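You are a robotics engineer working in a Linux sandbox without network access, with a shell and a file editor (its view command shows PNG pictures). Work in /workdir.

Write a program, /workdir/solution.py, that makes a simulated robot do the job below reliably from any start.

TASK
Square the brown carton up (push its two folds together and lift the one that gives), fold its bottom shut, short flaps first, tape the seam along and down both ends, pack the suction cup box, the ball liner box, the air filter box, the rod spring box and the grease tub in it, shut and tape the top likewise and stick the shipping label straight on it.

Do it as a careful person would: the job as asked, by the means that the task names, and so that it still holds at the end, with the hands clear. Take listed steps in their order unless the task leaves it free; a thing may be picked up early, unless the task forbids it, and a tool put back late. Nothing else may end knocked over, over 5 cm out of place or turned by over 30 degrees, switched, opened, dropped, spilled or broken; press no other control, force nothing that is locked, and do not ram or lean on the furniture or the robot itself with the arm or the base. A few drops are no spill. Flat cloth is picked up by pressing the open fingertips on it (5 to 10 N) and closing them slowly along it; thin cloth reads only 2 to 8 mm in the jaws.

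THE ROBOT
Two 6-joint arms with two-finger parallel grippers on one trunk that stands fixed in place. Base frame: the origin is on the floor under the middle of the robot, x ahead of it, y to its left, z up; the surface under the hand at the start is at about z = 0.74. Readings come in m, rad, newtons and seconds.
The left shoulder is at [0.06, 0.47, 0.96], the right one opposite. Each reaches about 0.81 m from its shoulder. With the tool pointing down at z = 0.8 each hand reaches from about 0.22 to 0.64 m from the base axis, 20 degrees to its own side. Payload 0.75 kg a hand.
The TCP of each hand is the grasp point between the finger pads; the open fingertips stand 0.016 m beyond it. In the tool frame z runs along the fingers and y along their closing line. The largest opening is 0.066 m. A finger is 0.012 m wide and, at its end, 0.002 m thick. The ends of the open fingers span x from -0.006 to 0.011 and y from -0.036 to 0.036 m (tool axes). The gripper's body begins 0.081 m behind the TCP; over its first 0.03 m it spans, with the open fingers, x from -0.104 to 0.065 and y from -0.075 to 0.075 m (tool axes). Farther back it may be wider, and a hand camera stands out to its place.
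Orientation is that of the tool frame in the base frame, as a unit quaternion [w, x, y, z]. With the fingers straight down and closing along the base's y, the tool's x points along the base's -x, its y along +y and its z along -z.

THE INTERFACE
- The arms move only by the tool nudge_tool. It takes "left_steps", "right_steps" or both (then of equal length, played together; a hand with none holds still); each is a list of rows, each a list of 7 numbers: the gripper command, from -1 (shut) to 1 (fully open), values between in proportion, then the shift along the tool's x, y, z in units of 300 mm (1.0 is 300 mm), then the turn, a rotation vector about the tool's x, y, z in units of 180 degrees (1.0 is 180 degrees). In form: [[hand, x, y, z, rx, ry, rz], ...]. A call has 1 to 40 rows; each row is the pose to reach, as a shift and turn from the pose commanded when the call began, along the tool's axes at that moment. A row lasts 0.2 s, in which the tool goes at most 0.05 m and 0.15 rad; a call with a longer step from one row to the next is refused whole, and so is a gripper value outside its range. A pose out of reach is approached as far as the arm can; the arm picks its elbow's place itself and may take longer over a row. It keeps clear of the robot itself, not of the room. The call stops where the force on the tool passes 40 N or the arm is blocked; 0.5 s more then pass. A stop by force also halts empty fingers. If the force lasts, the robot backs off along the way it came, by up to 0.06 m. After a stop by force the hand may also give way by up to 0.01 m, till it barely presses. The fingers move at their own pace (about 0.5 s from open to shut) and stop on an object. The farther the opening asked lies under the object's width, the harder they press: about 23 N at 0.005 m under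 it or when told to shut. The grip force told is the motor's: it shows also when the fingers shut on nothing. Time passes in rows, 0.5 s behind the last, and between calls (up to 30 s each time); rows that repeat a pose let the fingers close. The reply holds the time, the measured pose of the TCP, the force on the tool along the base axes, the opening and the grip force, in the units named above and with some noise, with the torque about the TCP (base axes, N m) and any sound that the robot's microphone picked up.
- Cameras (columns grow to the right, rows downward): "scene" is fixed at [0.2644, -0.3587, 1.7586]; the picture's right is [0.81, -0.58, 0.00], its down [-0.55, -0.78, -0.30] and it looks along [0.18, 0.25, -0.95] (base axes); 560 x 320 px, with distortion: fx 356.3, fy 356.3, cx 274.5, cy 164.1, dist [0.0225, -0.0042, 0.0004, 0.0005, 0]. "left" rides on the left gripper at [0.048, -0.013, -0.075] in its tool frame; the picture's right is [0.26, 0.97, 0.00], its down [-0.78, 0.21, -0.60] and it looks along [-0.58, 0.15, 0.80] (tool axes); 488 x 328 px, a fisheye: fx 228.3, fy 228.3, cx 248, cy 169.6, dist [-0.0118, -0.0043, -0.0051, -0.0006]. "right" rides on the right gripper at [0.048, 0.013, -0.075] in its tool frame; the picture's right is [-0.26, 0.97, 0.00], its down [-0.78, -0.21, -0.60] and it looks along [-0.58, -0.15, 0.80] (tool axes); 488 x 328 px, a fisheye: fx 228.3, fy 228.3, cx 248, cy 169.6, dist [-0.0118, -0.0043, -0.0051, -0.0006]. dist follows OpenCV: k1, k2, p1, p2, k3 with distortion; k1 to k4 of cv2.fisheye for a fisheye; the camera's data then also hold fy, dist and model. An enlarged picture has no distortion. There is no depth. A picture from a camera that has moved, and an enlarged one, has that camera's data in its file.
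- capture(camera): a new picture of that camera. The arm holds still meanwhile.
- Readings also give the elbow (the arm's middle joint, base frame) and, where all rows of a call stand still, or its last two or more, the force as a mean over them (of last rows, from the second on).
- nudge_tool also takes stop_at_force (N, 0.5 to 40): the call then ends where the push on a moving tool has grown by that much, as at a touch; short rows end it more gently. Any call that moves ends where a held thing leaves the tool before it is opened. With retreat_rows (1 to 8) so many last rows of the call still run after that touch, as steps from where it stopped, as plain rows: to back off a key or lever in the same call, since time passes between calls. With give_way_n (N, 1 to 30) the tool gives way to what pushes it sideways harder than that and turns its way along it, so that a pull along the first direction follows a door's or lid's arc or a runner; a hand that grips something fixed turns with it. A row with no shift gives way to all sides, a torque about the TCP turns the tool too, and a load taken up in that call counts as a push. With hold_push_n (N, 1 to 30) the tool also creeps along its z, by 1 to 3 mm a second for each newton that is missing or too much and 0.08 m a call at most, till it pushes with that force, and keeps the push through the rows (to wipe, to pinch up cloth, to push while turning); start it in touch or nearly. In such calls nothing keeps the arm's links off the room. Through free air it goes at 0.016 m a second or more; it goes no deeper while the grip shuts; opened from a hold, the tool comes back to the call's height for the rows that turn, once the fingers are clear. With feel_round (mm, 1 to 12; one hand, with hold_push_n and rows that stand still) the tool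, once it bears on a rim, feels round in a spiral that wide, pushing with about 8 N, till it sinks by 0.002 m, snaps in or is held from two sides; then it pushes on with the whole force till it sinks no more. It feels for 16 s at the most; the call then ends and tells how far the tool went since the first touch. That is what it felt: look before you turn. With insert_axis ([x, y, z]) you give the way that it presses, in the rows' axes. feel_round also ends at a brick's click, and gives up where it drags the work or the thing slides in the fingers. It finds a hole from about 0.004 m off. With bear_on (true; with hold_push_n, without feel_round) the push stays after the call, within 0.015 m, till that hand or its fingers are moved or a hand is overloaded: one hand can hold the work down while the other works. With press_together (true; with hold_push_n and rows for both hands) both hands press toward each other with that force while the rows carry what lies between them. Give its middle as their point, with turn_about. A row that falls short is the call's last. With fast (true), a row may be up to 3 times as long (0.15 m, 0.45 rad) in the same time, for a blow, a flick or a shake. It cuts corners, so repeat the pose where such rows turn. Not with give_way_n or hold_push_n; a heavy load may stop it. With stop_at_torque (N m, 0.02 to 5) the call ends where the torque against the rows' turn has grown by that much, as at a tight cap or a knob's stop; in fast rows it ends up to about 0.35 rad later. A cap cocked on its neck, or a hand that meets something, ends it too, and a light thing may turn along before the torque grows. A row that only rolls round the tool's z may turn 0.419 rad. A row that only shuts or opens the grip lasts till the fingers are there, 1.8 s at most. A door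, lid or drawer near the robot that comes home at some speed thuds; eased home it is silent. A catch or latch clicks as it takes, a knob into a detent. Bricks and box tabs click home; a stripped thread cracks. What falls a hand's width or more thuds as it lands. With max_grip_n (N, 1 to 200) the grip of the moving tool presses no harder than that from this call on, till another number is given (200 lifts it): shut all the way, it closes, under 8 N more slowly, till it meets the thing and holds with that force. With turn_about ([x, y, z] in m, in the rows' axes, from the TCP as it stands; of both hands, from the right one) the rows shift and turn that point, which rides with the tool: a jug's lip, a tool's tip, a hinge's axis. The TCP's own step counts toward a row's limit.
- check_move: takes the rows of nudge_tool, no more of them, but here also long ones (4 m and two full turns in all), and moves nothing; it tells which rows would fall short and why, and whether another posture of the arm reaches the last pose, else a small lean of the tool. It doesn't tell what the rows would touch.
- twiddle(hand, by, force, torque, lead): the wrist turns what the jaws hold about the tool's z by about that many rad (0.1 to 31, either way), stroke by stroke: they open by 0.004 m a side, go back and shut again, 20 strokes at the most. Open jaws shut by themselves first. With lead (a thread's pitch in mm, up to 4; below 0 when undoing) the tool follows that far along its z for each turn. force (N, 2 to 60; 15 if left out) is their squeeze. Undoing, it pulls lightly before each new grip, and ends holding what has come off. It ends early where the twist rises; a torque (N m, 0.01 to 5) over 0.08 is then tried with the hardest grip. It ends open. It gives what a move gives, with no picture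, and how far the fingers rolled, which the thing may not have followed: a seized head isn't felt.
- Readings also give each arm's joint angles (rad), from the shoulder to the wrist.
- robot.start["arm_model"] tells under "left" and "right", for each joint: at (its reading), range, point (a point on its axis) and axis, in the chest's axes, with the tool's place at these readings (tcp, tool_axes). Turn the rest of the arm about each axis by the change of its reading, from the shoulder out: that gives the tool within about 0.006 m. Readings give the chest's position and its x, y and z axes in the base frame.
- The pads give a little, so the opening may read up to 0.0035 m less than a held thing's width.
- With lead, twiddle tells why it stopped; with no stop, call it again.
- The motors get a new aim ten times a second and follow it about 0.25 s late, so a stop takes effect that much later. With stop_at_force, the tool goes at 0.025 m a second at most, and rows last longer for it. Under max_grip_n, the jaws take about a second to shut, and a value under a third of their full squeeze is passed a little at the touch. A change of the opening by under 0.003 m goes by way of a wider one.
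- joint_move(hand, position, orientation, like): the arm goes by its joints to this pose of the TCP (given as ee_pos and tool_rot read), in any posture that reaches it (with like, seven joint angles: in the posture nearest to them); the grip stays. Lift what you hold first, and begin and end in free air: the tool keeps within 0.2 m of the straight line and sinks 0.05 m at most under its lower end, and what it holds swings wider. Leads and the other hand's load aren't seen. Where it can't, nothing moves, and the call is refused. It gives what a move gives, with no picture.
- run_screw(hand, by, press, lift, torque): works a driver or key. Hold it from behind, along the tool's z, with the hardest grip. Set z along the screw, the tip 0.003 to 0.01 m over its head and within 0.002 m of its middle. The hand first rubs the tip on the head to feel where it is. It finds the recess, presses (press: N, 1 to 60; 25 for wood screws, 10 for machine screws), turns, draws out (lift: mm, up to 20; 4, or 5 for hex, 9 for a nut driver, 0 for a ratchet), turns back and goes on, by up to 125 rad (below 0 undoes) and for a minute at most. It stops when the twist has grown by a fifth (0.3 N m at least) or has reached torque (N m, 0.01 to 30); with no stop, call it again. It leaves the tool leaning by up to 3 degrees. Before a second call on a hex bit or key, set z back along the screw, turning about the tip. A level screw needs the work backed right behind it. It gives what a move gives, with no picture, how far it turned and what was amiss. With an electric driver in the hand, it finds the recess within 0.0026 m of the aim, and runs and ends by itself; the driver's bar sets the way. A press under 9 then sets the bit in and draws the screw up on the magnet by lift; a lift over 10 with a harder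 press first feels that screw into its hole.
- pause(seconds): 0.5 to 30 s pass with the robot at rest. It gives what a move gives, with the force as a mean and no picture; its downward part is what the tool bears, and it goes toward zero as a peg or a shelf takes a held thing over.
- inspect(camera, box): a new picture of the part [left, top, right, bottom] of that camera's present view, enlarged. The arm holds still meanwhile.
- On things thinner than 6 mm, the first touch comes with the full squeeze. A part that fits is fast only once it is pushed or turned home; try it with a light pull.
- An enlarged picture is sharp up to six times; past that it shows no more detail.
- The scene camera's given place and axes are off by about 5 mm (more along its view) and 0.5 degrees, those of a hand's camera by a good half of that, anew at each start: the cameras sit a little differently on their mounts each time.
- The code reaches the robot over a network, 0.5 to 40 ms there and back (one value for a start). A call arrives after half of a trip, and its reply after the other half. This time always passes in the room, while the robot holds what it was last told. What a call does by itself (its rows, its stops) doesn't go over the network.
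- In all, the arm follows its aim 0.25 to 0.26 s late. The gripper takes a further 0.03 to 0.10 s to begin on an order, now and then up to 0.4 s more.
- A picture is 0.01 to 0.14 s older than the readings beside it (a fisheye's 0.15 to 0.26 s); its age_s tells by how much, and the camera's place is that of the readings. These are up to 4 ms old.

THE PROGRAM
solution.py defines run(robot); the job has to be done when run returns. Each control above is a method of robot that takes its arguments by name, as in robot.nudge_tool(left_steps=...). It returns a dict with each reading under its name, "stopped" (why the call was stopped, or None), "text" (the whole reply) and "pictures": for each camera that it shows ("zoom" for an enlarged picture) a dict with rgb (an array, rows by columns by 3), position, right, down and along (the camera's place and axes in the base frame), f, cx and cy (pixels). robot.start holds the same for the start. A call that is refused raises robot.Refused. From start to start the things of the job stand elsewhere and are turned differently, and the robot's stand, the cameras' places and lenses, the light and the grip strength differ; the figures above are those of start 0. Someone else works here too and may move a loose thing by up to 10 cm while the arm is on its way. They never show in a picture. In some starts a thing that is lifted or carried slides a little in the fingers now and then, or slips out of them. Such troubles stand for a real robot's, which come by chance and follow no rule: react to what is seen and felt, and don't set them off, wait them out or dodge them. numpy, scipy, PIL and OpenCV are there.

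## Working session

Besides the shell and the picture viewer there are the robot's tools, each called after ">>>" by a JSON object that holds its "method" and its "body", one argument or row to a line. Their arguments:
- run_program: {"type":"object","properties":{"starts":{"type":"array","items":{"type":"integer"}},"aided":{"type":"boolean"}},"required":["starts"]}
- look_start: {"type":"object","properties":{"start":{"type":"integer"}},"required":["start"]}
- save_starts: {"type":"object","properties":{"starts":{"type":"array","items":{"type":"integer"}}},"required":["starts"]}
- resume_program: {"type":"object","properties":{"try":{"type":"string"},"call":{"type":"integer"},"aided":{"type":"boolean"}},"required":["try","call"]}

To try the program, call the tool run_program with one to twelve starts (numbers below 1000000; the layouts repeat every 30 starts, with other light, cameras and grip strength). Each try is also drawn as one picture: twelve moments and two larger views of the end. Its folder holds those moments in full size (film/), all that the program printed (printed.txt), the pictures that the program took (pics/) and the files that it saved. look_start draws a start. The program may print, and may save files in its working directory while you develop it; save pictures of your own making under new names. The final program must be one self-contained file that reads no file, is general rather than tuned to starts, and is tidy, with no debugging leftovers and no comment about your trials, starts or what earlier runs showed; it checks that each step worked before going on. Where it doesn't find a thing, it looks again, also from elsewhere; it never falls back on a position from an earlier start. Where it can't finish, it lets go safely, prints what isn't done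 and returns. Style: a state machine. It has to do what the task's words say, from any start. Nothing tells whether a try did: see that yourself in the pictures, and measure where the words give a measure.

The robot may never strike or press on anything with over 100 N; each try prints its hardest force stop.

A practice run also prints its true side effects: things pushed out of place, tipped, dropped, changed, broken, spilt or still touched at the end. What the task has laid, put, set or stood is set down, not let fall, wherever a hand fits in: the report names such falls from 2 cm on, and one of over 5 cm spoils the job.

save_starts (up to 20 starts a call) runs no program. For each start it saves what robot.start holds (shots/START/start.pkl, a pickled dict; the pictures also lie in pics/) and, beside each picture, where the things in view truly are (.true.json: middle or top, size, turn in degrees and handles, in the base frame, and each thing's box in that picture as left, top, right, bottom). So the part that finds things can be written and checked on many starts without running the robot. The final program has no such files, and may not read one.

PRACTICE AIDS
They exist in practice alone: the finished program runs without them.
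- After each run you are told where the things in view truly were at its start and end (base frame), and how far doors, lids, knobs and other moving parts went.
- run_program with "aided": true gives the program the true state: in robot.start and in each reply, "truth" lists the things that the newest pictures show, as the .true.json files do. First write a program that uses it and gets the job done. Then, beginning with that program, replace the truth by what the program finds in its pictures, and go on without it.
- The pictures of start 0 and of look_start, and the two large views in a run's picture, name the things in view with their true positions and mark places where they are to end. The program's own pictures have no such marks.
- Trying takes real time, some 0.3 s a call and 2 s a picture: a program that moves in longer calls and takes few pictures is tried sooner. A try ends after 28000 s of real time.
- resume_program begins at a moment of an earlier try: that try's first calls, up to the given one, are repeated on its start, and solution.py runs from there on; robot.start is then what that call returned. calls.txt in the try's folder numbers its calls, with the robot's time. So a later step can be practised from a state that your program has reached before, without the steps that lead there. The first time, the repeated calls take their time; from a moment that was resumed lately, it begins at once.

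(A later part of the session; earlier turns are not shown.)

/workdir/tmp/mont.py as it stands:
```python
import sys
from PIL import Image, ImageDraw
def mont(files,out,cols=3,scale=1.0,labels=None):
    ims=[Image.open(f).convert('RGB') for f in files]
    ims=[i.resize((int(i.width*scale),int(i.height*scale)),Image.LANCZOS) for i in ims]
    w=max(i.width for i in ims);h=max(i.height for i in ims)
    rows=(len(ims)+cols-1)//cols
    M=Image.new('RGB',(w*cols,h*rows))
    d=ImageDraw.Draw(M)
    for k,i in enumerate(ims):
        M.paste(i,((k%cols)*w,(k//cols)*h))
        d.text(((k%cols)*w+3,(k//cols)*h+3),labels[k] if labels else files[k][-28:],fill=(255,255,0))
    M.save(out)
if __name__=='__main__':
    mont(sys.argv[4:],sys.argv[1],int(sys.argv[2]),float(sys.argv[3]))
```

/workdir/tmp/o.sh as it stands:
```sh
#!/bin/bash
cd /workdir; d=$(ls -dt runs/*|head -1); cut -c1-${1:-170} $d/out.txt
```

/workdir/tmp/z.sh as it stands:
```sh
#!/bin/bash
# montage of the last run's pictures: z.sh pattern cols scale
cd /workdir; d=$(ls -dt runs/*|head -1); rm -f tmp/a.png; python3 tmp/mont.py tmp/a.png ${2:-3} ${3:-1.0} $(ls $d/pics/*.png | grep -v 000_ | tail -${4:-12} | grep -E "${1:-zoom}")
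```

>>> {"method": "resume_program", "body": {
  "try": "052_start9",
  "call": 222,
  "aided": true
}}

```text
start 9: the program ran to its end; ended at 388 s after 39 calls; force stops 0; side effects: none; picture: runs/054_start9/film.png
truly, at the start (base frame, m): suction cup box middle [0.324, 0.103, 0.76], turned -176.0 degrees; brown carton inside top [0.365, -0.095, 0.823], turned -90.0 degrees; ball liner box middle [0.295, 0.19, 0.755], turned -90.0 degrees; air filter box middle [0.44, 0.096, 0.76], turned 127.0 degrees; rod spring box middle [0.471, 0.218, 0.754], turned 67.0 degrees; grease tub middle [0.386, 0.185, 0.759], turned -86.0 degrees; shipping label middle [0.59, 0.14, 0.815], turned -90.0 degrees; brown carton front bottom flap middle [0.319, -0.095, 0.742], turned to 0.0 degrees (shut 90.0, open 0.0); brown carton left bottom flap middle [0.323, -0.06, 0.748], turned to 0.0 degrees (shut 90.0, open 0.0); brown carton back bottom flap middle [0.319, -0.255, 0.751], turned to 0.0 degrees (shut 90.0, open 0.0); brown carton left wall middle [0.41, -0.06, 0.748], turned to 2.0 degrees (shut 90.0, open 0.0); brown carton back wall middle [0.41, -0.255, 0.751], turned to 178.0 degrees (shut 90.0, open 0.0); brown carton left top flap middle [0.497, -0.06, 0.748], turned to 0.0 degrees (shut 90.0, open 0.0); brown carton front top flap middle [0.501, -0.095, 0.742], turned to 0.0 degrees (shut 90.0, open 0.0); brown carton back top flap middle [0.501, -0.255, 0.751], turned to 0.0 degrees (shut 90.0, open 0.0); folded teal t-shirt middle [0.386, 0.41, 0.791], turned -90.0 degrees
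truly, at the end (base frame, m): brown carton middle [0.501, -0.122, 0.793], turned -51.0 degrees; suction cup box middle [0.324, 0.103, 0.76], turned -176.0 degrees; brown carton inside top [0.437, -0.173, 0.748], turned -51.0 degrees; ball liner box middle [0.295, 0.19, 0.755], turned -90.0 degrees; air filter box middle [0.44, 0.096, 0.76], turned 127.0 degrees; rod spring box middle [0.471, 0.218, 0.754], turned 67.0 degrees; grease tub middle [0.386, 0.185, 0.759], turned -86.0 degrees; shipping label middle [0.59, 0.14, 0.815], turned -90.0 degrees; brown carton back top flap middle [0.341, -0.245, 0.858], turned to -68.7 degrees (shut 90.0, open 0.0); brown carton back wall middle [0.37, -0.221, 0.792], turned to 88.1 degrees (shut 90.0, open 0.0); brown carton right top flap middle [0.509, -0.262, 0.88], turned to 0.0 degrees (shut 90.0, open 0.0); brown carton left top flap middle [0.361, -0.081, 0.88], turned to 0.4 degrees (shut 90.0, open 0.0); brown carton front top flap middle [0.528, -0.099, 0.863], turned to -60.6 degrees (shut 90.0, open 0.0); label feeder middle [0.616, 0.14, 0.777], turned -90.0 degrees; brown carton back bottom flap middle [0.402, -0.195, 0.742], turned to 90.0 degrees (shut 90.0, open 0.0); brown carton right wall middle [0.509, -0.262, 0.793], turned to 91.9 degrees (shut 90.0, open 0.0)
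truly, parts that move: brown carton front bottom flap turns from 90 (shut) to 0 (open) degrees: 0 at the start, 0 to 89.9 on the way, 89.9 at the end; brown carton left bottom flap turns from 90 (shut) to 0 (open) degrees: 0 at the start, 0 to 90 on the way, 89.7 at the end; brown carton back bottom flap turns from 90 (shut) to 0 (open) degrees: 0 at the start, 0 to 90.3 on the way, 90 at the end; brown carton left wall turns from 90 (shut) to 0 (open) degrees: 2 at the start, 2 to 92 on the way, 91.9 at the end; brown carton back wall turns from 90 (shut) to 0 (open) degrees: 178 at the start, 88 to 178 on the way, 88.1 at the end; brown carton left top flap turns from 90 (shut) to 0 (open) degrees: 0 at the start, 0 to 0.9 on the way, 0.4 at the end; brown carton front top flap turns from 90 (shut) to 0 (open) degrees: 0 at the start, -117.6 to 1.3 on the way, -60.6 at the end; brown carton back top flap turns from 90 (shut) to 0 (open) degrees: 0 at the start, -133.8 to 0.3 on the way, -68.7 at the end
```

```bash
cd /workdir; tmp/o.sh 230; tmp/z.sh zoom 4 0.7 12
```

```text
#231 beside l p [ 0.283 -0.025  0.869] err [-1.4 -0.3  2.7] [ 0.   0.2 -0.1] F [ 1. -0.  2.] w 0.0 
#231 beside r p [ 0.523 -0.207  0.871] err [ 0.2 -0.4  4.4] [-0.1 -0.3  0.2] F [-10.  -3.   0.] w 0.0657 
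#232 squeezed l p [ 0.297 -0.046  0.868] err [-12.6  -2.2   1.5] [-0.   0.2 -0.5] F [-8. 14.  6.] w 0.0 
#232 squeezed r p [ 0.513 -0.208  0.865] err [ 15.  -21.2  -1.6] [-0.7 -1.1 -2.1] F [16. -2. -2.] w 0.0658 
#233 up l p [ 0.349 -0.031  0.927] err [ 2.   5.2 -9.7] [0.9 0.4 1.2] F [-2.  1. -4.] w 0.0 
#233 up r p [ 0.476 -0.268  0.928] err [ 12.5 -22.8  -4.3] [-1.3 -0.4 -2.6] F [11. -7. -1.] w 0.0657 
    c [0.334, -0.183, 0.904] y-66.0 t76; c back bottom flap 90; c back wall 88; c left bottom flap 90; c left top flap -0; c left wall 92; c right bottom flap 90; c right top flap 0; c right wall 92
#235 90 l p [ 0.353 -0.029  0.929] err [ 6.   8.  -7.7] [0.7 0.5 1.6] F [-3.  2.  0.] w 0.0 
#235 90 r p [ 0.479 -0.264  0.925] err [ 10.8 -20.5   0.1] [-0.1 -0.3 -3. ] F [-4. -6.  1.] w 0.066 
    c [0.43, -0.139, 0.829] y-68.0 t4; c back bottom flap 90; c back wall 88; c left bottom flap 90; c left top flap -0; c left wall 92; c right bottom flap 90; c right top flap 0; c right wall 92
#237 180 l p [ 0.352 -0.029  0.929] err [ 4.8  7.5 -7.1] [0.6 0.5 1.4] F [-2.  4. -3.] w 0.0 
#237 180 r p [ 0.473 -0.264  0.934] err [ 11.1 -23.5  -4.1] [-1.4 -0.3 -2.4] F [11. -8. -0.] w 0.066 
    c [0.504, -0.102, 0.909] y-62.0 t93; c back bottom flap 90; c back wall 88; c left bottom flap 90; c left top flap -0; c left wall 92; c right bottom flap 90; c right top flap 0; c right wall 92
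#240 down l p [ 0.316 -0.081  0.821] err [-7.6 -1.5  2.6] [-0.3 -0.1 -0.5] F [-7. 13.  8.] w 0.0 
#240 down r p [ 0.506 -0.267  0.823] err [ 13.8 -25.    2.8] [-0.9 -1.2 -2.4] F [-2. -9.  2.] w 0.0659 
    c [0.483, -0.093, 0.793] y-44.0 t90; c back top flap 0; c back wall 88; c front top flap 1; c left bottom flap 90; c left top flap -0; c left wall 92; c right top flap 0; c right wall 92
{'name': 'brown carton inside', 'top': [0.427, -0.152, 0.748], 'size': [0.218, 0.148], 'yaw': -44.0}
CHECKPOINT 243
#248 inside l p [ 0.425 -0.064  0.92 ] err [-0.4 -1.3  5.3] [-0.4 -0.4 -0.1] F [ 2. -1.  4.] w 0.0 
#248 inside r p [ 0.345 -0.147  0.921] err [0.5 2.8 3.5] [ 0.5 -0.3 -0. ] F [2. 2. 5.] w 0.0 
#249 30 l p [ 0.439 -0.046  0.918] err [-21.8 -17.9   7.2] [-0.8 -0.1 -2.3] F [-10.   3.   1.] w 0.0 
#249 30 r p [ 0.313 -0.181  0.917] err [3.8 3.8 4.8] [ 1.5 -0.9 -0.2] F [6. 8. 1.] w 0.0 
    c back top flap -26; c front top flap -19; c left top flap 0
#251 60 l p [ 0.459 -0.028  0.902] err [-16.8 -15.6   9.9] [-1.2 -0.2 -1.5] F [-9.  3.  4.] w 0.0 
#251 60 r p [ 0.3   -0.194  0.904] err [6.1 6.3 9.9] [ 1.7 -1.6 -0.1] F [5. 5. 5.] w 0.0 
    c back top flap -44; c front top flap -42; c left top flap 0
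#253 90 l p [ 0.472 -0.022  0.882] err [-11.2 -15.9  16.1] [-2.  -0.7 -1.2] F [-8.  3.  8.] w 0.0 
#253 90 r p [ 0.29  -0.203  0.872] err [3.4 4.  4.4] [ 1.  -0.9 -0.2] F [2. 0. 5.] w 0.0 
    c back top flap -81; c front top flap -67; c left top flap 0
#255 120 l p [ 0.475 -0.02   0.854] err [ -4.3 -10.6  16.4] [-1.5 -0.8 -0.3] F [ 0. -3.  8.] w 0.0 
#255 120 r p [ 0.293 -0.201  0.842] err [2.5 2.8 2.6] [ 0.5 -0.4 -0.1] F [-3. -2.  7.] w 0.0 
    c back top flap -114; c front top flap -102; c left top flap 0
#257 135 l p [ 0.477 -0.02   0.84 ] err [ 2.4 -4.5 14.6] [-1.2 -0.9  0.3] F [ 1. -2.  7.] w 0.0 
#257 135 r p [ 0.299 -0.196  0.83 ] err [2.6 2.1 2.5] [ 0.4 -0.2 -0.2] F [-4. -4.  7.] w 0.0 
    c back top flap -134; c front top flap -118; c left top flap 0
    c [0.501, -0.122, 0.793] y-51.0 t90; c back bottom flap 90; c back top flap -69; c back wall 88; c front top flap -61; c left top flap 0; c right top flap 0; c right wall 92
CHECKPOINT 261
```

View /workdir/tmp/a.png

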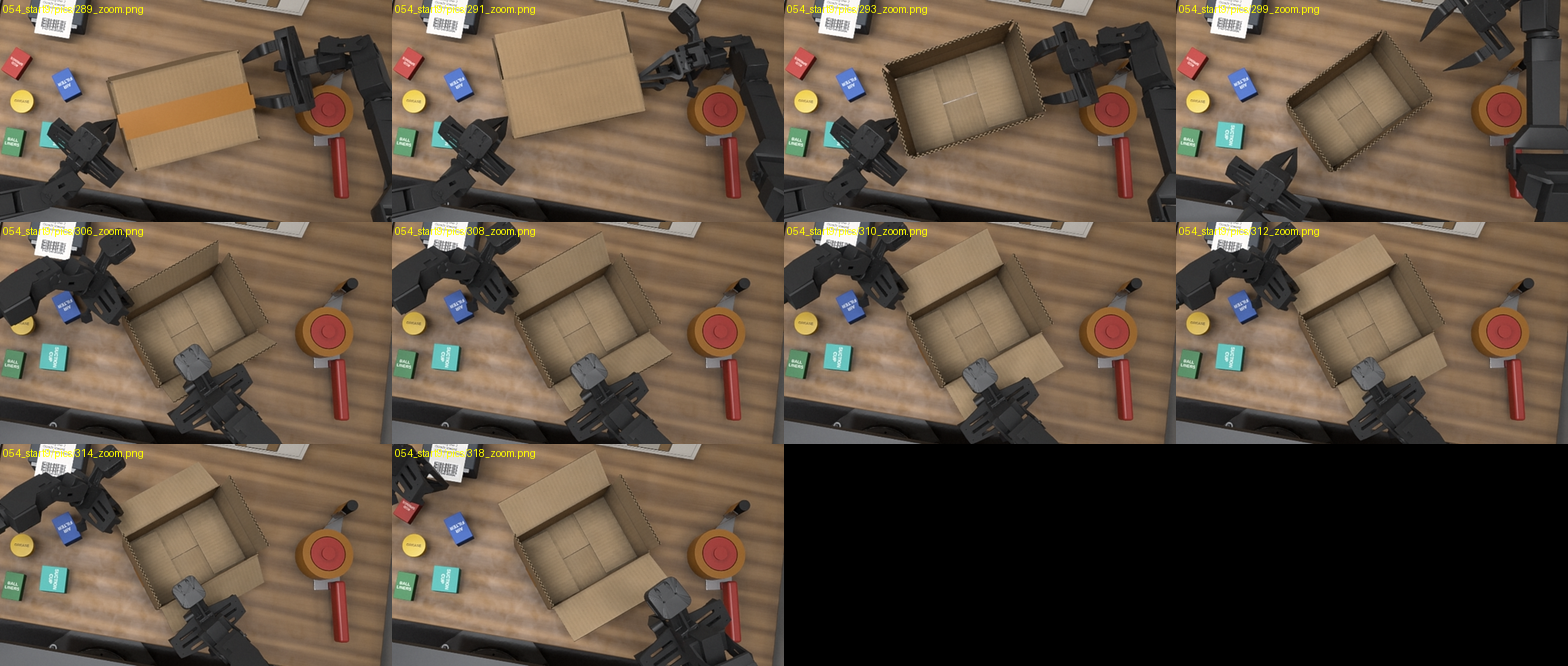

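```bash
cd /workdir; ls; ls dev tmp
```

```text
__pycache__
dev
pics
runs
shots
solution.py
start0
tmp
dev:
base.py
dbg.py
e1.py
e10.py
e11.py
e12.py
e13.py
e14.py
e15.py
e2.py
e3.py
e4.py
e5.py
e6.py
e7.py
e8.py
e9.py
gunx.py
mk.sh
motion.py
rec.py
run.sh
s1.py
s2.py
s3.py
s4.py

tmp:
a.png
al_010_start1.pkl
al_010_start9.pkl
b.png
ba1.py
camerr.py
cloud.py
dense.py
dry.py
dry_start9
feat_010_start1.pkl
feat_010_start9.pkl
fit.py
fm.png
k1.py
k2.py
mont.py
o.sh
o1.txt
o12.png
o9.png
plan.py
sag.py
t.py
util.py
z.sh
```

```bash
cd /workdir; cat dev/base.py dev/motion.py
```

```text
import math, json, time
import numpy as np, cv2
from scipy.spatial.transform import Rotation as Rot

np.set_printoptions(precision=4, suppress=True, linewidth=160)
UP = np.array([0., 0., 1.])
def V(*a): return np.array(a, float)
def unit(v): v = np.asarray(v, float); return v / np.linalg.norm(v)
def rot(axis, deg): return Rot.from_rotvec(unit(axis) * math.radians(deg)).as_matrix()
def rotz(deg): return rot(UP, deg)
def rvec(R): return Rot.from_matrix(R).as_rotvec()
def rmat(v): return Rot.from_rotvec(v).as_matrix()
def q2m(q): return Rot.from_quat([q[1], q[2], q[3], q[0]]).as_matrix()
def m2q(R):
    q = Rot.from_matrix(R).as_quat(); return [float(q[3]), float(q[0]), float(q[1]), float(q[2])]
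def frame(z, y):
    z = unit(z); y = np.asarray(y, float); y = unit(y - z * (y @ z))
    return np.column_stack([np.cross(y, z), y, z])
DOWN = frame([0, 0, -1], [0, 1, 0])

def Ry(a): c, s = math.cos(a), math.sin(a); return np.array([[c, 0, s], [0, 1, 0], [-s, 0, c]])
def Rz(a): c, s = math.cos(a), math.sin(a); return np.array([[c, -s, 0], [s, c, 0], [0, 0, 1]])

class Kin:
    """Waist, shoulder, elbow and a spherical wrist."""
    IDX = [0, 1, 3, 4, 5, 6]
    def __init__(s, model, chest):
        at = np.array(model['at'])[s.IDX]; pt = np.array(model['point'])[s.IDX]
        s.rng = np.array(model['range'])[s.IDX]
        m = model['axis'][0][2]
        s.sign = V(m, 1, 1, m, 1, m)
        s.shoulder = pt[1] + chest
        s.upper = (Rz(m * at[0]) @ Ry(at[1])).T @ (pt[2] - pt[1]) * V(1, 0, 1)
        s.fore = np.linalg.norm(pt[4] - pt[2]); s.hand = np.linalg.norm(model['tcp'] - pt[4])
    def chain(s, q):
        q = q * s.sign
        R1 = Rz(q[0]); elbow = s.shoulder + R1 @ Ry(q[1]) @ s.upper
        R3 = R1 @ Ry(q[1] + q[2]); wrist = elbow + s.fore * R3[:, 2]
        R5 = R3 @ Rz(q[3]) @ Ry(q[4]); R = R5 @ Rz(q[5])
        pts = np.array([s.shoulder, s.shoulder, elbow, (elbow + 2 * wrist) / 3, wrist, wrist + 0.105 * R[:, 2]])
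        axs = np.array([UP, R1[:, 1], R1[:, 1], R3[:, 2], R5[:, 1], R[:, 2]]) * s.sign[:, None]
        return wrist + s.hand * R[:, 2], R, pts, axs
    def fk(s, q): return s.chain(q)[:2]
    def jac(s, q):
        p, R, pts, axs = s.chain(q)
        return np.vstack([np.cross(axs, p - pts).T, axs.T])
    def solutions(s, p, R):
        w = p - s.hand * R[:, 2] - s.shoulder
        d = np.linalg.norm(w); up = np.linalg.norm(s.upper); bend = math.atan2(s.upper[0], s.upper[2])
        c = (d * d - up * up - s.fore ** 2) / (2 * up * s.fore)
        if abs(c) > 0.975: return []
        e = math.acos(c); q1 = math.atan2(w[1], w[0])
        q2 = math.acos(w[2] / d) - math.atan2(s.fore * math.sin(e), up + s.fore * c) - bend
        M = (Rz(q1) @ Ry(q2 + e + bend)).T @ R
        q5 = math.acos(min(1, max(-1, M[2, 2])))
        out = []
        for f in (1, -1):
            q = V(q1, q2, e + bend, math.atan2(f * M[1, 2], f * M[0, 2]), f * q5, math.atan2(f * M[2, 1], -f * M[2, 0])) * s.sign
            if (q > s.rng[:, 0] + 0.06).all() and (q < s.rng[:, 1] - 0.06).all(): out.append(q)
        return out
    def ik(s, p, R, near):
        return min(s.solutions(p, R), key=lambda q: np.abs(q - near).sum(), default=None)

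def project(c, P):
    d = np.asarray(P, float) - c['position']
    x, y, z = d @ c['right'], d @ c['down'], d @ c['along']
    k = c.get('dist'); 
    if c.get('model') == 'fisheye':
        r = np.hypot(x, y) + 1e-12; t = np.arctan2(r, z); t2 = t * t
        g = t * (1 + t2 * (k[0] + t2 * (k[1] + t2 * (k[2] + t2 * k[3])))) / r
        x, y = x * g, y * g
    else:
        x, y = x / z, y / z
        if k is not None:
            r2 = x * x + y * y; g = 1 + r2 * (k[0] + r2 * (k[1] + r2 * k[4]))
            x, y = x * g + 2 * k[2] * x * y + k[3] * (r2 + 2 * x * x), y * g + k[2] * (r2 + 2 * y * y) + 2 * k[3] * x * y
    return np.stack([c['cx'] + c['f'] * x, c['cy'] + c.get('fy', c['f']) * y], -1)

def rays(c, uv):
    uv = np.asarray(uv, float)
    x, y = (uv[..., 0] - c['cx']) / c['f'], (uv[..., 1] - c['cy']) / c.get('fy', c['f'])
    k = c.get('dist'); z = np.ones_like(x)
    if c.get('model') == 'fisheye':
        r = np.hypot(x, y) + 1e-12; t = r.copy()
        for _ in range(8):
            t2 = t * t; t = r / (1 + t2 * (k[0] + t2 * (k[1] + t2 * (k[2] + t2 * k[3]))))
        x, y, z = x / r * np.sin(t), y / r * np.sin(t), np.cos(t)
    elif k is not None:
        x0, y0 = x, y
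        for _ in range(6):
            r2 = x * x + y * y; g = 1 + r2 * (k[0] + r2 * (k[1] + r2 * k[4]))
            x, y = (x0 - 2 * k[2] * x * y - k[3] * (r2 + 2 * x * x)) / g, (y0 - k[2] * (r2 + 2 * y * y) - 2 * k[3] * x * y) / g
    d = x[..., None] * c['right'] + y[..., None] * c['down'] + z[..., None] * c['along']
    return d / np.linalg.norm(d, axis=-1, keepdims=True)

def on_plane(c, uv, z):
    d = rays(c, uv)
    return c['position'] + d * ((z - c['position'][2]) / d[..., 2])[..., None]

HULL = np.array([(x, s * y, z) for s in (1, -1) for x, y, z in (
    (4, 36, 16), (-20, 57, -45), (29, 57, -45), (19, 75, -72), (-19, 75, -72), (19, 75, -100), (-19, 75, -100), (62, 28, -70), (62, 28, -92),
    (-60, 25, -90), (-115, 25, -95), (-115, 25, -140), (35, 35, -140), (-35, 35, -230), (35, 35, -230))]) / 1000
def hull(p, R): return p + HULL @ R.T

HANDS = ('left', 'right')
CAM_AT = {'left': V(0.048, -0.013, -0.075), 'right': V(0.048, 0.013, -0.075)}
TABLE = 0.74
OPEN = 0.066
SAG = V(0, 0.003, 0.003, 0.015, 0.015, 0.03)            # rad per N m of gravity torque
STICK = V(0.003, 0.010, 0.006, 0.0015, 0.0015, 0.004)   # rad lost to friction

class Trouble(Exception):
    pass

def gravity(kin, q):
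    p, R, pts, axs = kin.chain(q)
    masses = [(0.8, pts[1] + 0.7 * (pts[2] - pts[1]), 1), (0.33, pts[2] + 0.55 * (pts[3] - pts[2]), 2),
              (0.4, (pts[3] + pts[4]) / 2, 3), (0.1, (pts[4] + pts[5]) / 2, 4), (0.55, p - R @ V(0.008, 0, 0.115), 5)]
    tau = np.zeros(6)
    for m, c, link in masses:
        d = c - pts[:link + 1]
        tau[:link + 1] += 9.81 * m * (d[:, 0] * axs[:link + 1, 1] - d[:, 1] * axs[:link + 1, 0])
    return tau

class Arm:
    def __init__(s, name, start):
        s.name = name
        s.kin = Kin(start['arm_model'][name], V(*start['chest position']))
        s.off = np.zeros(6)
        s.read(start)
        s.stick = np.zeros(6)
        s.trim = np.zeros(6)
        s.cmd = s.kin.fk(s.q - SAG * gravity(s.kin, s.q))
        s.qd = s.q + s.off
        s.grip = s.width
    def read(s, r):
        n = s.name
        s.rp, s.rR = V(*r[n + '_ee_pos']), q2m(r[n + '_tool_rot'])
        s.q = V(*r[n + '_joint angles'])[Kin.IDX]
        s.width, s.squeeze = r[n + '_grip_width'], r[n + '_grasp_force']
        s.force = V(*r.get(n + '_mean force', r[n + '_force']))
        s.torque = V(*r[n + '_torque'])
    @property
    def pose(s):
        p0, R0 = s.kin.fk(s.q); p1, R1 = s.kin.fk(s.q + s.off)
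        return s.rp + p1 - p0, R1 @ R0.T @ s.rR
    @property
    def goal(s): return s.kin.fk(s.qd)
    def command(s, q):
        qr = q - s.off
        return s.kin.fk(qr - SAG * gravity(s.kin, qr) + s.stick + s.trim)

class Bot:
    def __init__(s, robot):
        s.robot = robot
        s.arm = {h: Arm(h, robot.start) for h in HANDS}
        s.last = robot.start
    def take(s, r):
        s.last = r
        for a in s.arm.values(): a.read(r)
        return r
    def resync(s, h):
        a = s.arm[h]
        a.cmd = (a.rp.copy(), a.rR.copy()); a.qd = a.q + a.off; a.stick[:] = 0; a.trim[:] = 0
    def jump(s, h, p, R, branch=1):
        """Go by the joints, in free air, into the posture whose wrist is bent the given way."""
        a = s.arm[h]
        found = sorted(a.kin.solutions(p, R), key=lambda q: -branch * q[4])
        if not found: raise Trouble(f'{h} hand cannot reach {p}')
        q0, q1 = a.qd, found[0]
        n = math.ceil(np.abs(q1 - q0).max() / 1.6)
        for k in range(1, n + 1):
            q = q0 + (q1 - q0) * k / n
            if k < n and abs(q[4]) < 0.25: q[4] = math.copysign(0.25, q1[4])
            a.stick = STICK * np.sign(q - a.qd); a.trim[:] = 0
            cp, cR = a.command(q)
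            r = s.take(s.robot.joint_move(hand=h, position=cp.tolist(), orientation=m2q(cR), like=np.insert(q - a.off, 2, 0).tolist()))
            a.cmd, a.qd = (cp, cR), q
            if r['stopped']: s.resync(h); raise Trouble(r['stopped'])
    def move(s, left=None, right=None, speed=0.15, turn=0.6, hold=0, **options):
        """ways: lists of (position, axes[, opening]); the two hands pass their n-th points together."""
        ways = {h: w for h, w in (('left', left), ('right', right)) if w is not None}
        ways = {h: [w] if isinstance(w, tuple) else list(w) for h, w in ways.items()}
        n = max(map(len, ways.values()))
        for h, w in ways.items():
            a = s.arm[h]; full = [(*a.goal, a.grip)]
            for k in w + [w[-1]] * (n - len(w)):
                full.append((np.asarray(k[0], float), k[1], k[2] if len(k) > 2 else full[-1][2]))
            ways[h] = full
        times = np.r_[0, np.cumsum([max(max(np.linalg.norm(w[i + 1][0] - w[i][0]) / speed,
                                 np.linalg.norm(rvec(w[i + 1][1] @ w[i][1].T)) / turn, 1e-3) for w in ways.values()) for i in range(n)])]
        count = max(1, math.ceil(times[-1] / 0.2))
        plan = {}
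        for h, w in ways.items():
            a = s.arm[h]; q = a.qd; plan[h] = []; kept = a.stick.copy()
            for t in np.r_[np.arange(1, count + 1) / count, np.ones(hold)] * times[-1]:
                i = min(n - 1, int(np.searchsorted(times, t - 1e-9)) - 1); i = max(i, 0)
                f = (t - times[i]) / (times[i + 1] - times[i])
                p = w[i][0] + f * (w[i + 1][0] - w[i][0])
                R = rmat(f * rvec(w[i + 1][1] @ w[i][1].T)) @ w[i][1]
                q2 = a.kin.ik(p, R, q)
                if q2 is None or np.abs(q2 - q).max() > 0.9:
                    a.stick = kept; raise Trouble(f'{h} hand cannot reach {p}, {q2}')
                a.stick = np.clip(a.stick + 2 * (q2 - q), -STICK, STICK); q = q2
                plan[h].append((*a.command(q), w[i + 1][2], q))
        for k in range(0, count + hold, 40):
            rows = {}
            for h in ways:
                p0, R0 = s.arm[h].cmd
                rows[h + '_steps'] = [[float(np.clip(2 * g / OPEN - 1, -1, 1)), *(R0.T @ (p - p0) / 0.3).tolist(), *(rvec(R0.T @ R) / math.pi).tolist()]
                                      for p, R, g, q in plan[h][k:k + 40]]
            r = s.take(s.robot.nudge_tool(**rows, **options))
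            for h in ways:
                a = s.arm[h]; p, R, a.grip, a.qd = plan[h][k:k + 40][-1]; a.cmd = (p, R)
            if r['stopped']:
                for h in ways: s.resync(h)
                return r['stopped']
    def glide(s, h, p, R, **options):
        """Go to a pose along the straight line in joint space, with the wrist bent as it is."""
        a = s.arm[h]
        found = [q for q in a.kin.solutions(p, R) if q[4] * a.qd[4] > 0]
        if not found: raise Trouble(f'{h} hand cannot reach {p}')
        n = max(1, math.ceil(np.abs(found[0] - a.qd).max() / 0.15))
        return s.move(**{h: [a.kin.fk(a.qd + (found[0] - a.qd) * k / n) for k in range(1, n + 1)]}, **options)
    def grip(s, h, opening, rows=3, **options):
        return s.move(**{h: (*s.arm[h].goal, opening)}, hold=rows - 1, **options)
    def settle(s, *hands):
        for h in hands:
            a = s.arm[h]; a.trim += a.qd - a.q - a.off
        return s.move(**{h: s.arm[h].goal for h in hands}, hold=1)
```

```bash
cd /workdir; cat dev/dbg.py dev/rec.py dev/run.sh tmp/o.sh tmp/z.sh
```

```text
OFFS={9:{'left':[-0.6,-0.3,0.3,2,1.3,-0.1],'right':[-0.5,0.4,-0.5,0.5,1.3,-1]},1:{'left':[-0.2,-0.3,-0.3,1.8,-0.9,1.],'right':[-0.7,0,-0.5,0.4,2.1,2.6]}}
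import os
def startno(): return int(os.getcwd().split('start')[-1].split('_')[0])
def mkbot(robot):
    b=Bot(Rec(robot))
    for h in HANDS:
        a=b.arm[h]; a.off=np.radians(OFFS[startno()][h]); a.qd=a.q+a.off
    return b
def say(b,tag,*hs):
    for h in hs or HANDS:
        a=b.arm[h]; p,R=a.pose; gp,gR=a.goal
        print(f'#{b.robot.n} {tag} {h[0]} p',np.round(p,3),'err',np.round((p-gp)*1000,1),np.round(np.degrees(rvec(R@gR.T)),1),'F',np.round(a.force,0),'w',a.width,b.last['stopped'] or '')
def shot(b,P,half=60,cam='scene'):
    c=b.robot.start['pictures']['scene'] if 'scene' in b.robot.start.get('pictures',{}) else None
    if c is None:
        if not hasattr(b,'sc'): b.sc=b.robot.capture(camera='scene')['pictures']['scene']
        c=b.sc
    u,v=project(c,P); H,W=c['rgb'].shape[:2]
    r=b.robot.inspect(camera='scene',box=[int(max(0,u-half*1.75)),int(max(0,v-half)),int(min(W,u+half*1.75)),int(min(H,v+half))])
    return r
def tell(r,pat='carton'):
    print('   ', '; '.join(t['name'].replace('brown carton','c')+(f" {t['now']:.0f}" if 'now' in t else f" {t.get('centre')} y{t.get('yaw')} t{t.get('tilt')}") for t in sorted(r.get('truth',[]),key=lambda t:t['name']) if pat in t['name'] and 'inside' not in t['name']))
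def truth(r,name):
    return [t for t in r['truth'] if t['name']==name][0]
def tilted(lean_dir,deg,xdir):
    """tool pointing down, its body leaning toward lean_dir; tool x toward xdir"""
    z=-(UP*math.cos(math.radians(deg))+unit(lean_dir)*math.sin(math.radians(deg)))
    return frame(z,np.cross(z,xdir))
TIP=V(0.004,0,0.016)
def at(p,R,g=None,tip=TIP): return (p-R@tip,R) if g is None else (p-R@tip,R,g)
class _P(pickle.Pickler):
    def reducer_override(s,o):
        if isinstance(o,type) and o.__module__=='<run_path>': return (eval,(f"__import__('builtins')._G['{o.__name__}']",))
        return NotImplemented
import builtins; builtins._G=globals()
def ck(b,**extra):
    """checkpoint for resume"""
    rb=b.robot; b.robot=None; last=b.last; b.last=None
    with open(f'ck_{rb.n}.pkl','wb') as f: _P(f).dump((b,extra,rb.n))
    b.robot=rb; b.last=last
    print('CHECKPOINT',rb.n)
def resume(robot,run,n):
    import glob
    b,extra,n=pickle.load(open(glob.glob(f'/workdir/runs/{run}*/ck_{n}.pkl')[0],'rb'))
    b.robot=Rec(robot); b.robot.n=n; b.last={'stopped':None}
    return b,extra
def look(b,P=(0.42,-0.2,0.82),half=85,pat='carton'):
    r=shot(b,V(*P),half); tell(r,pat); return r
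def view(b,h,eye,target,up=UP,high=20):
    """tool pose that puts the hand's camera at eye, looking at target"""
    sg=1 if h=='left' else -1
    C=np.column_stack([V(0.26*sg,0.97,0),V(-0.78,0.21*sg,-0.60),V(-0.58,0.15*sg,0.80)]); U,_,Wt=np.linalg.svd(C); C=U@Wt
    z=unit(target-eye); x=unit(np.cross(z,up)); R=rot(x,-high)@np.column_stack([x,np.cross(z,x),z])@C.T
    return eye-R@CAM_AT[h],R
def zoom(b,h,P,half=50):
    c=b.robot.capture(camera=h)['pictures'][h]; u,v=project(c,P)
    return b.robot.inspect(camera=h,box=[int(max(0,u-half*1.5)),int(max(0,v-half)),int(min(488,u+half*1.5)),int(min(328,v+half))])
def rejoin(robot,run,n,now):
    b,x=resume(robot,run,n); b.take(robot.start); b.last={'stopped':None}; b.robot.n=now
    for h in HANDS:
        a=b.arm[h]; b.resync(h); a.grip=a.width if a.squeeze<3 else 0.0
        p,R=a.goal; b.jump(h,p+UP*0.01,R,np.sign(a.q[4]))
    return b,x
import sys
def quiet():
    sys.stdout=open('out.txt','w',buffering=1)
import pickle
class Rec:
    """development only: logs every call and reply"""
    def __init__(s, robot):
        s._r = robot; s.start = robot.start; s.Refused = robot.Refused; s.n = 0
        s.f = open('log.pkl', 'wb'); pickle.dump(('start', {}, robot.start), s.f); s.f.flush()
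    def __getattr__(s, name):
        def call(**k):
            s.n += 1
            r = getattr(s._r, name)(**k)
            pickle.dump((name, k, r), s.f); s.f.flush()
            return r
        return call
#!/bin/bash
cd /workdir; dev/mk.sh dev/base.py dev/motion.py dev/rec.py dev/dbg.py "$@"
#!/bin/bash
cd /workdir; d=$(ls -dt runs/*|head -1); cut -c1-${1:-170} $d/out.txt
#!/bin/bash
# montage of the last run's pictures: z.sh pattern cols scale
cd /workdir; d=$(ls -dt runs/*|head -1); rm -f tmp/a.png; python3 tmp/mont.py tmp/a.png ${2:-3} ${3:-1.0} $(ls $d/pics/*.png | grep -v 000_ | tail -${4:-12} | grep -E "${1:-zoom}")
```

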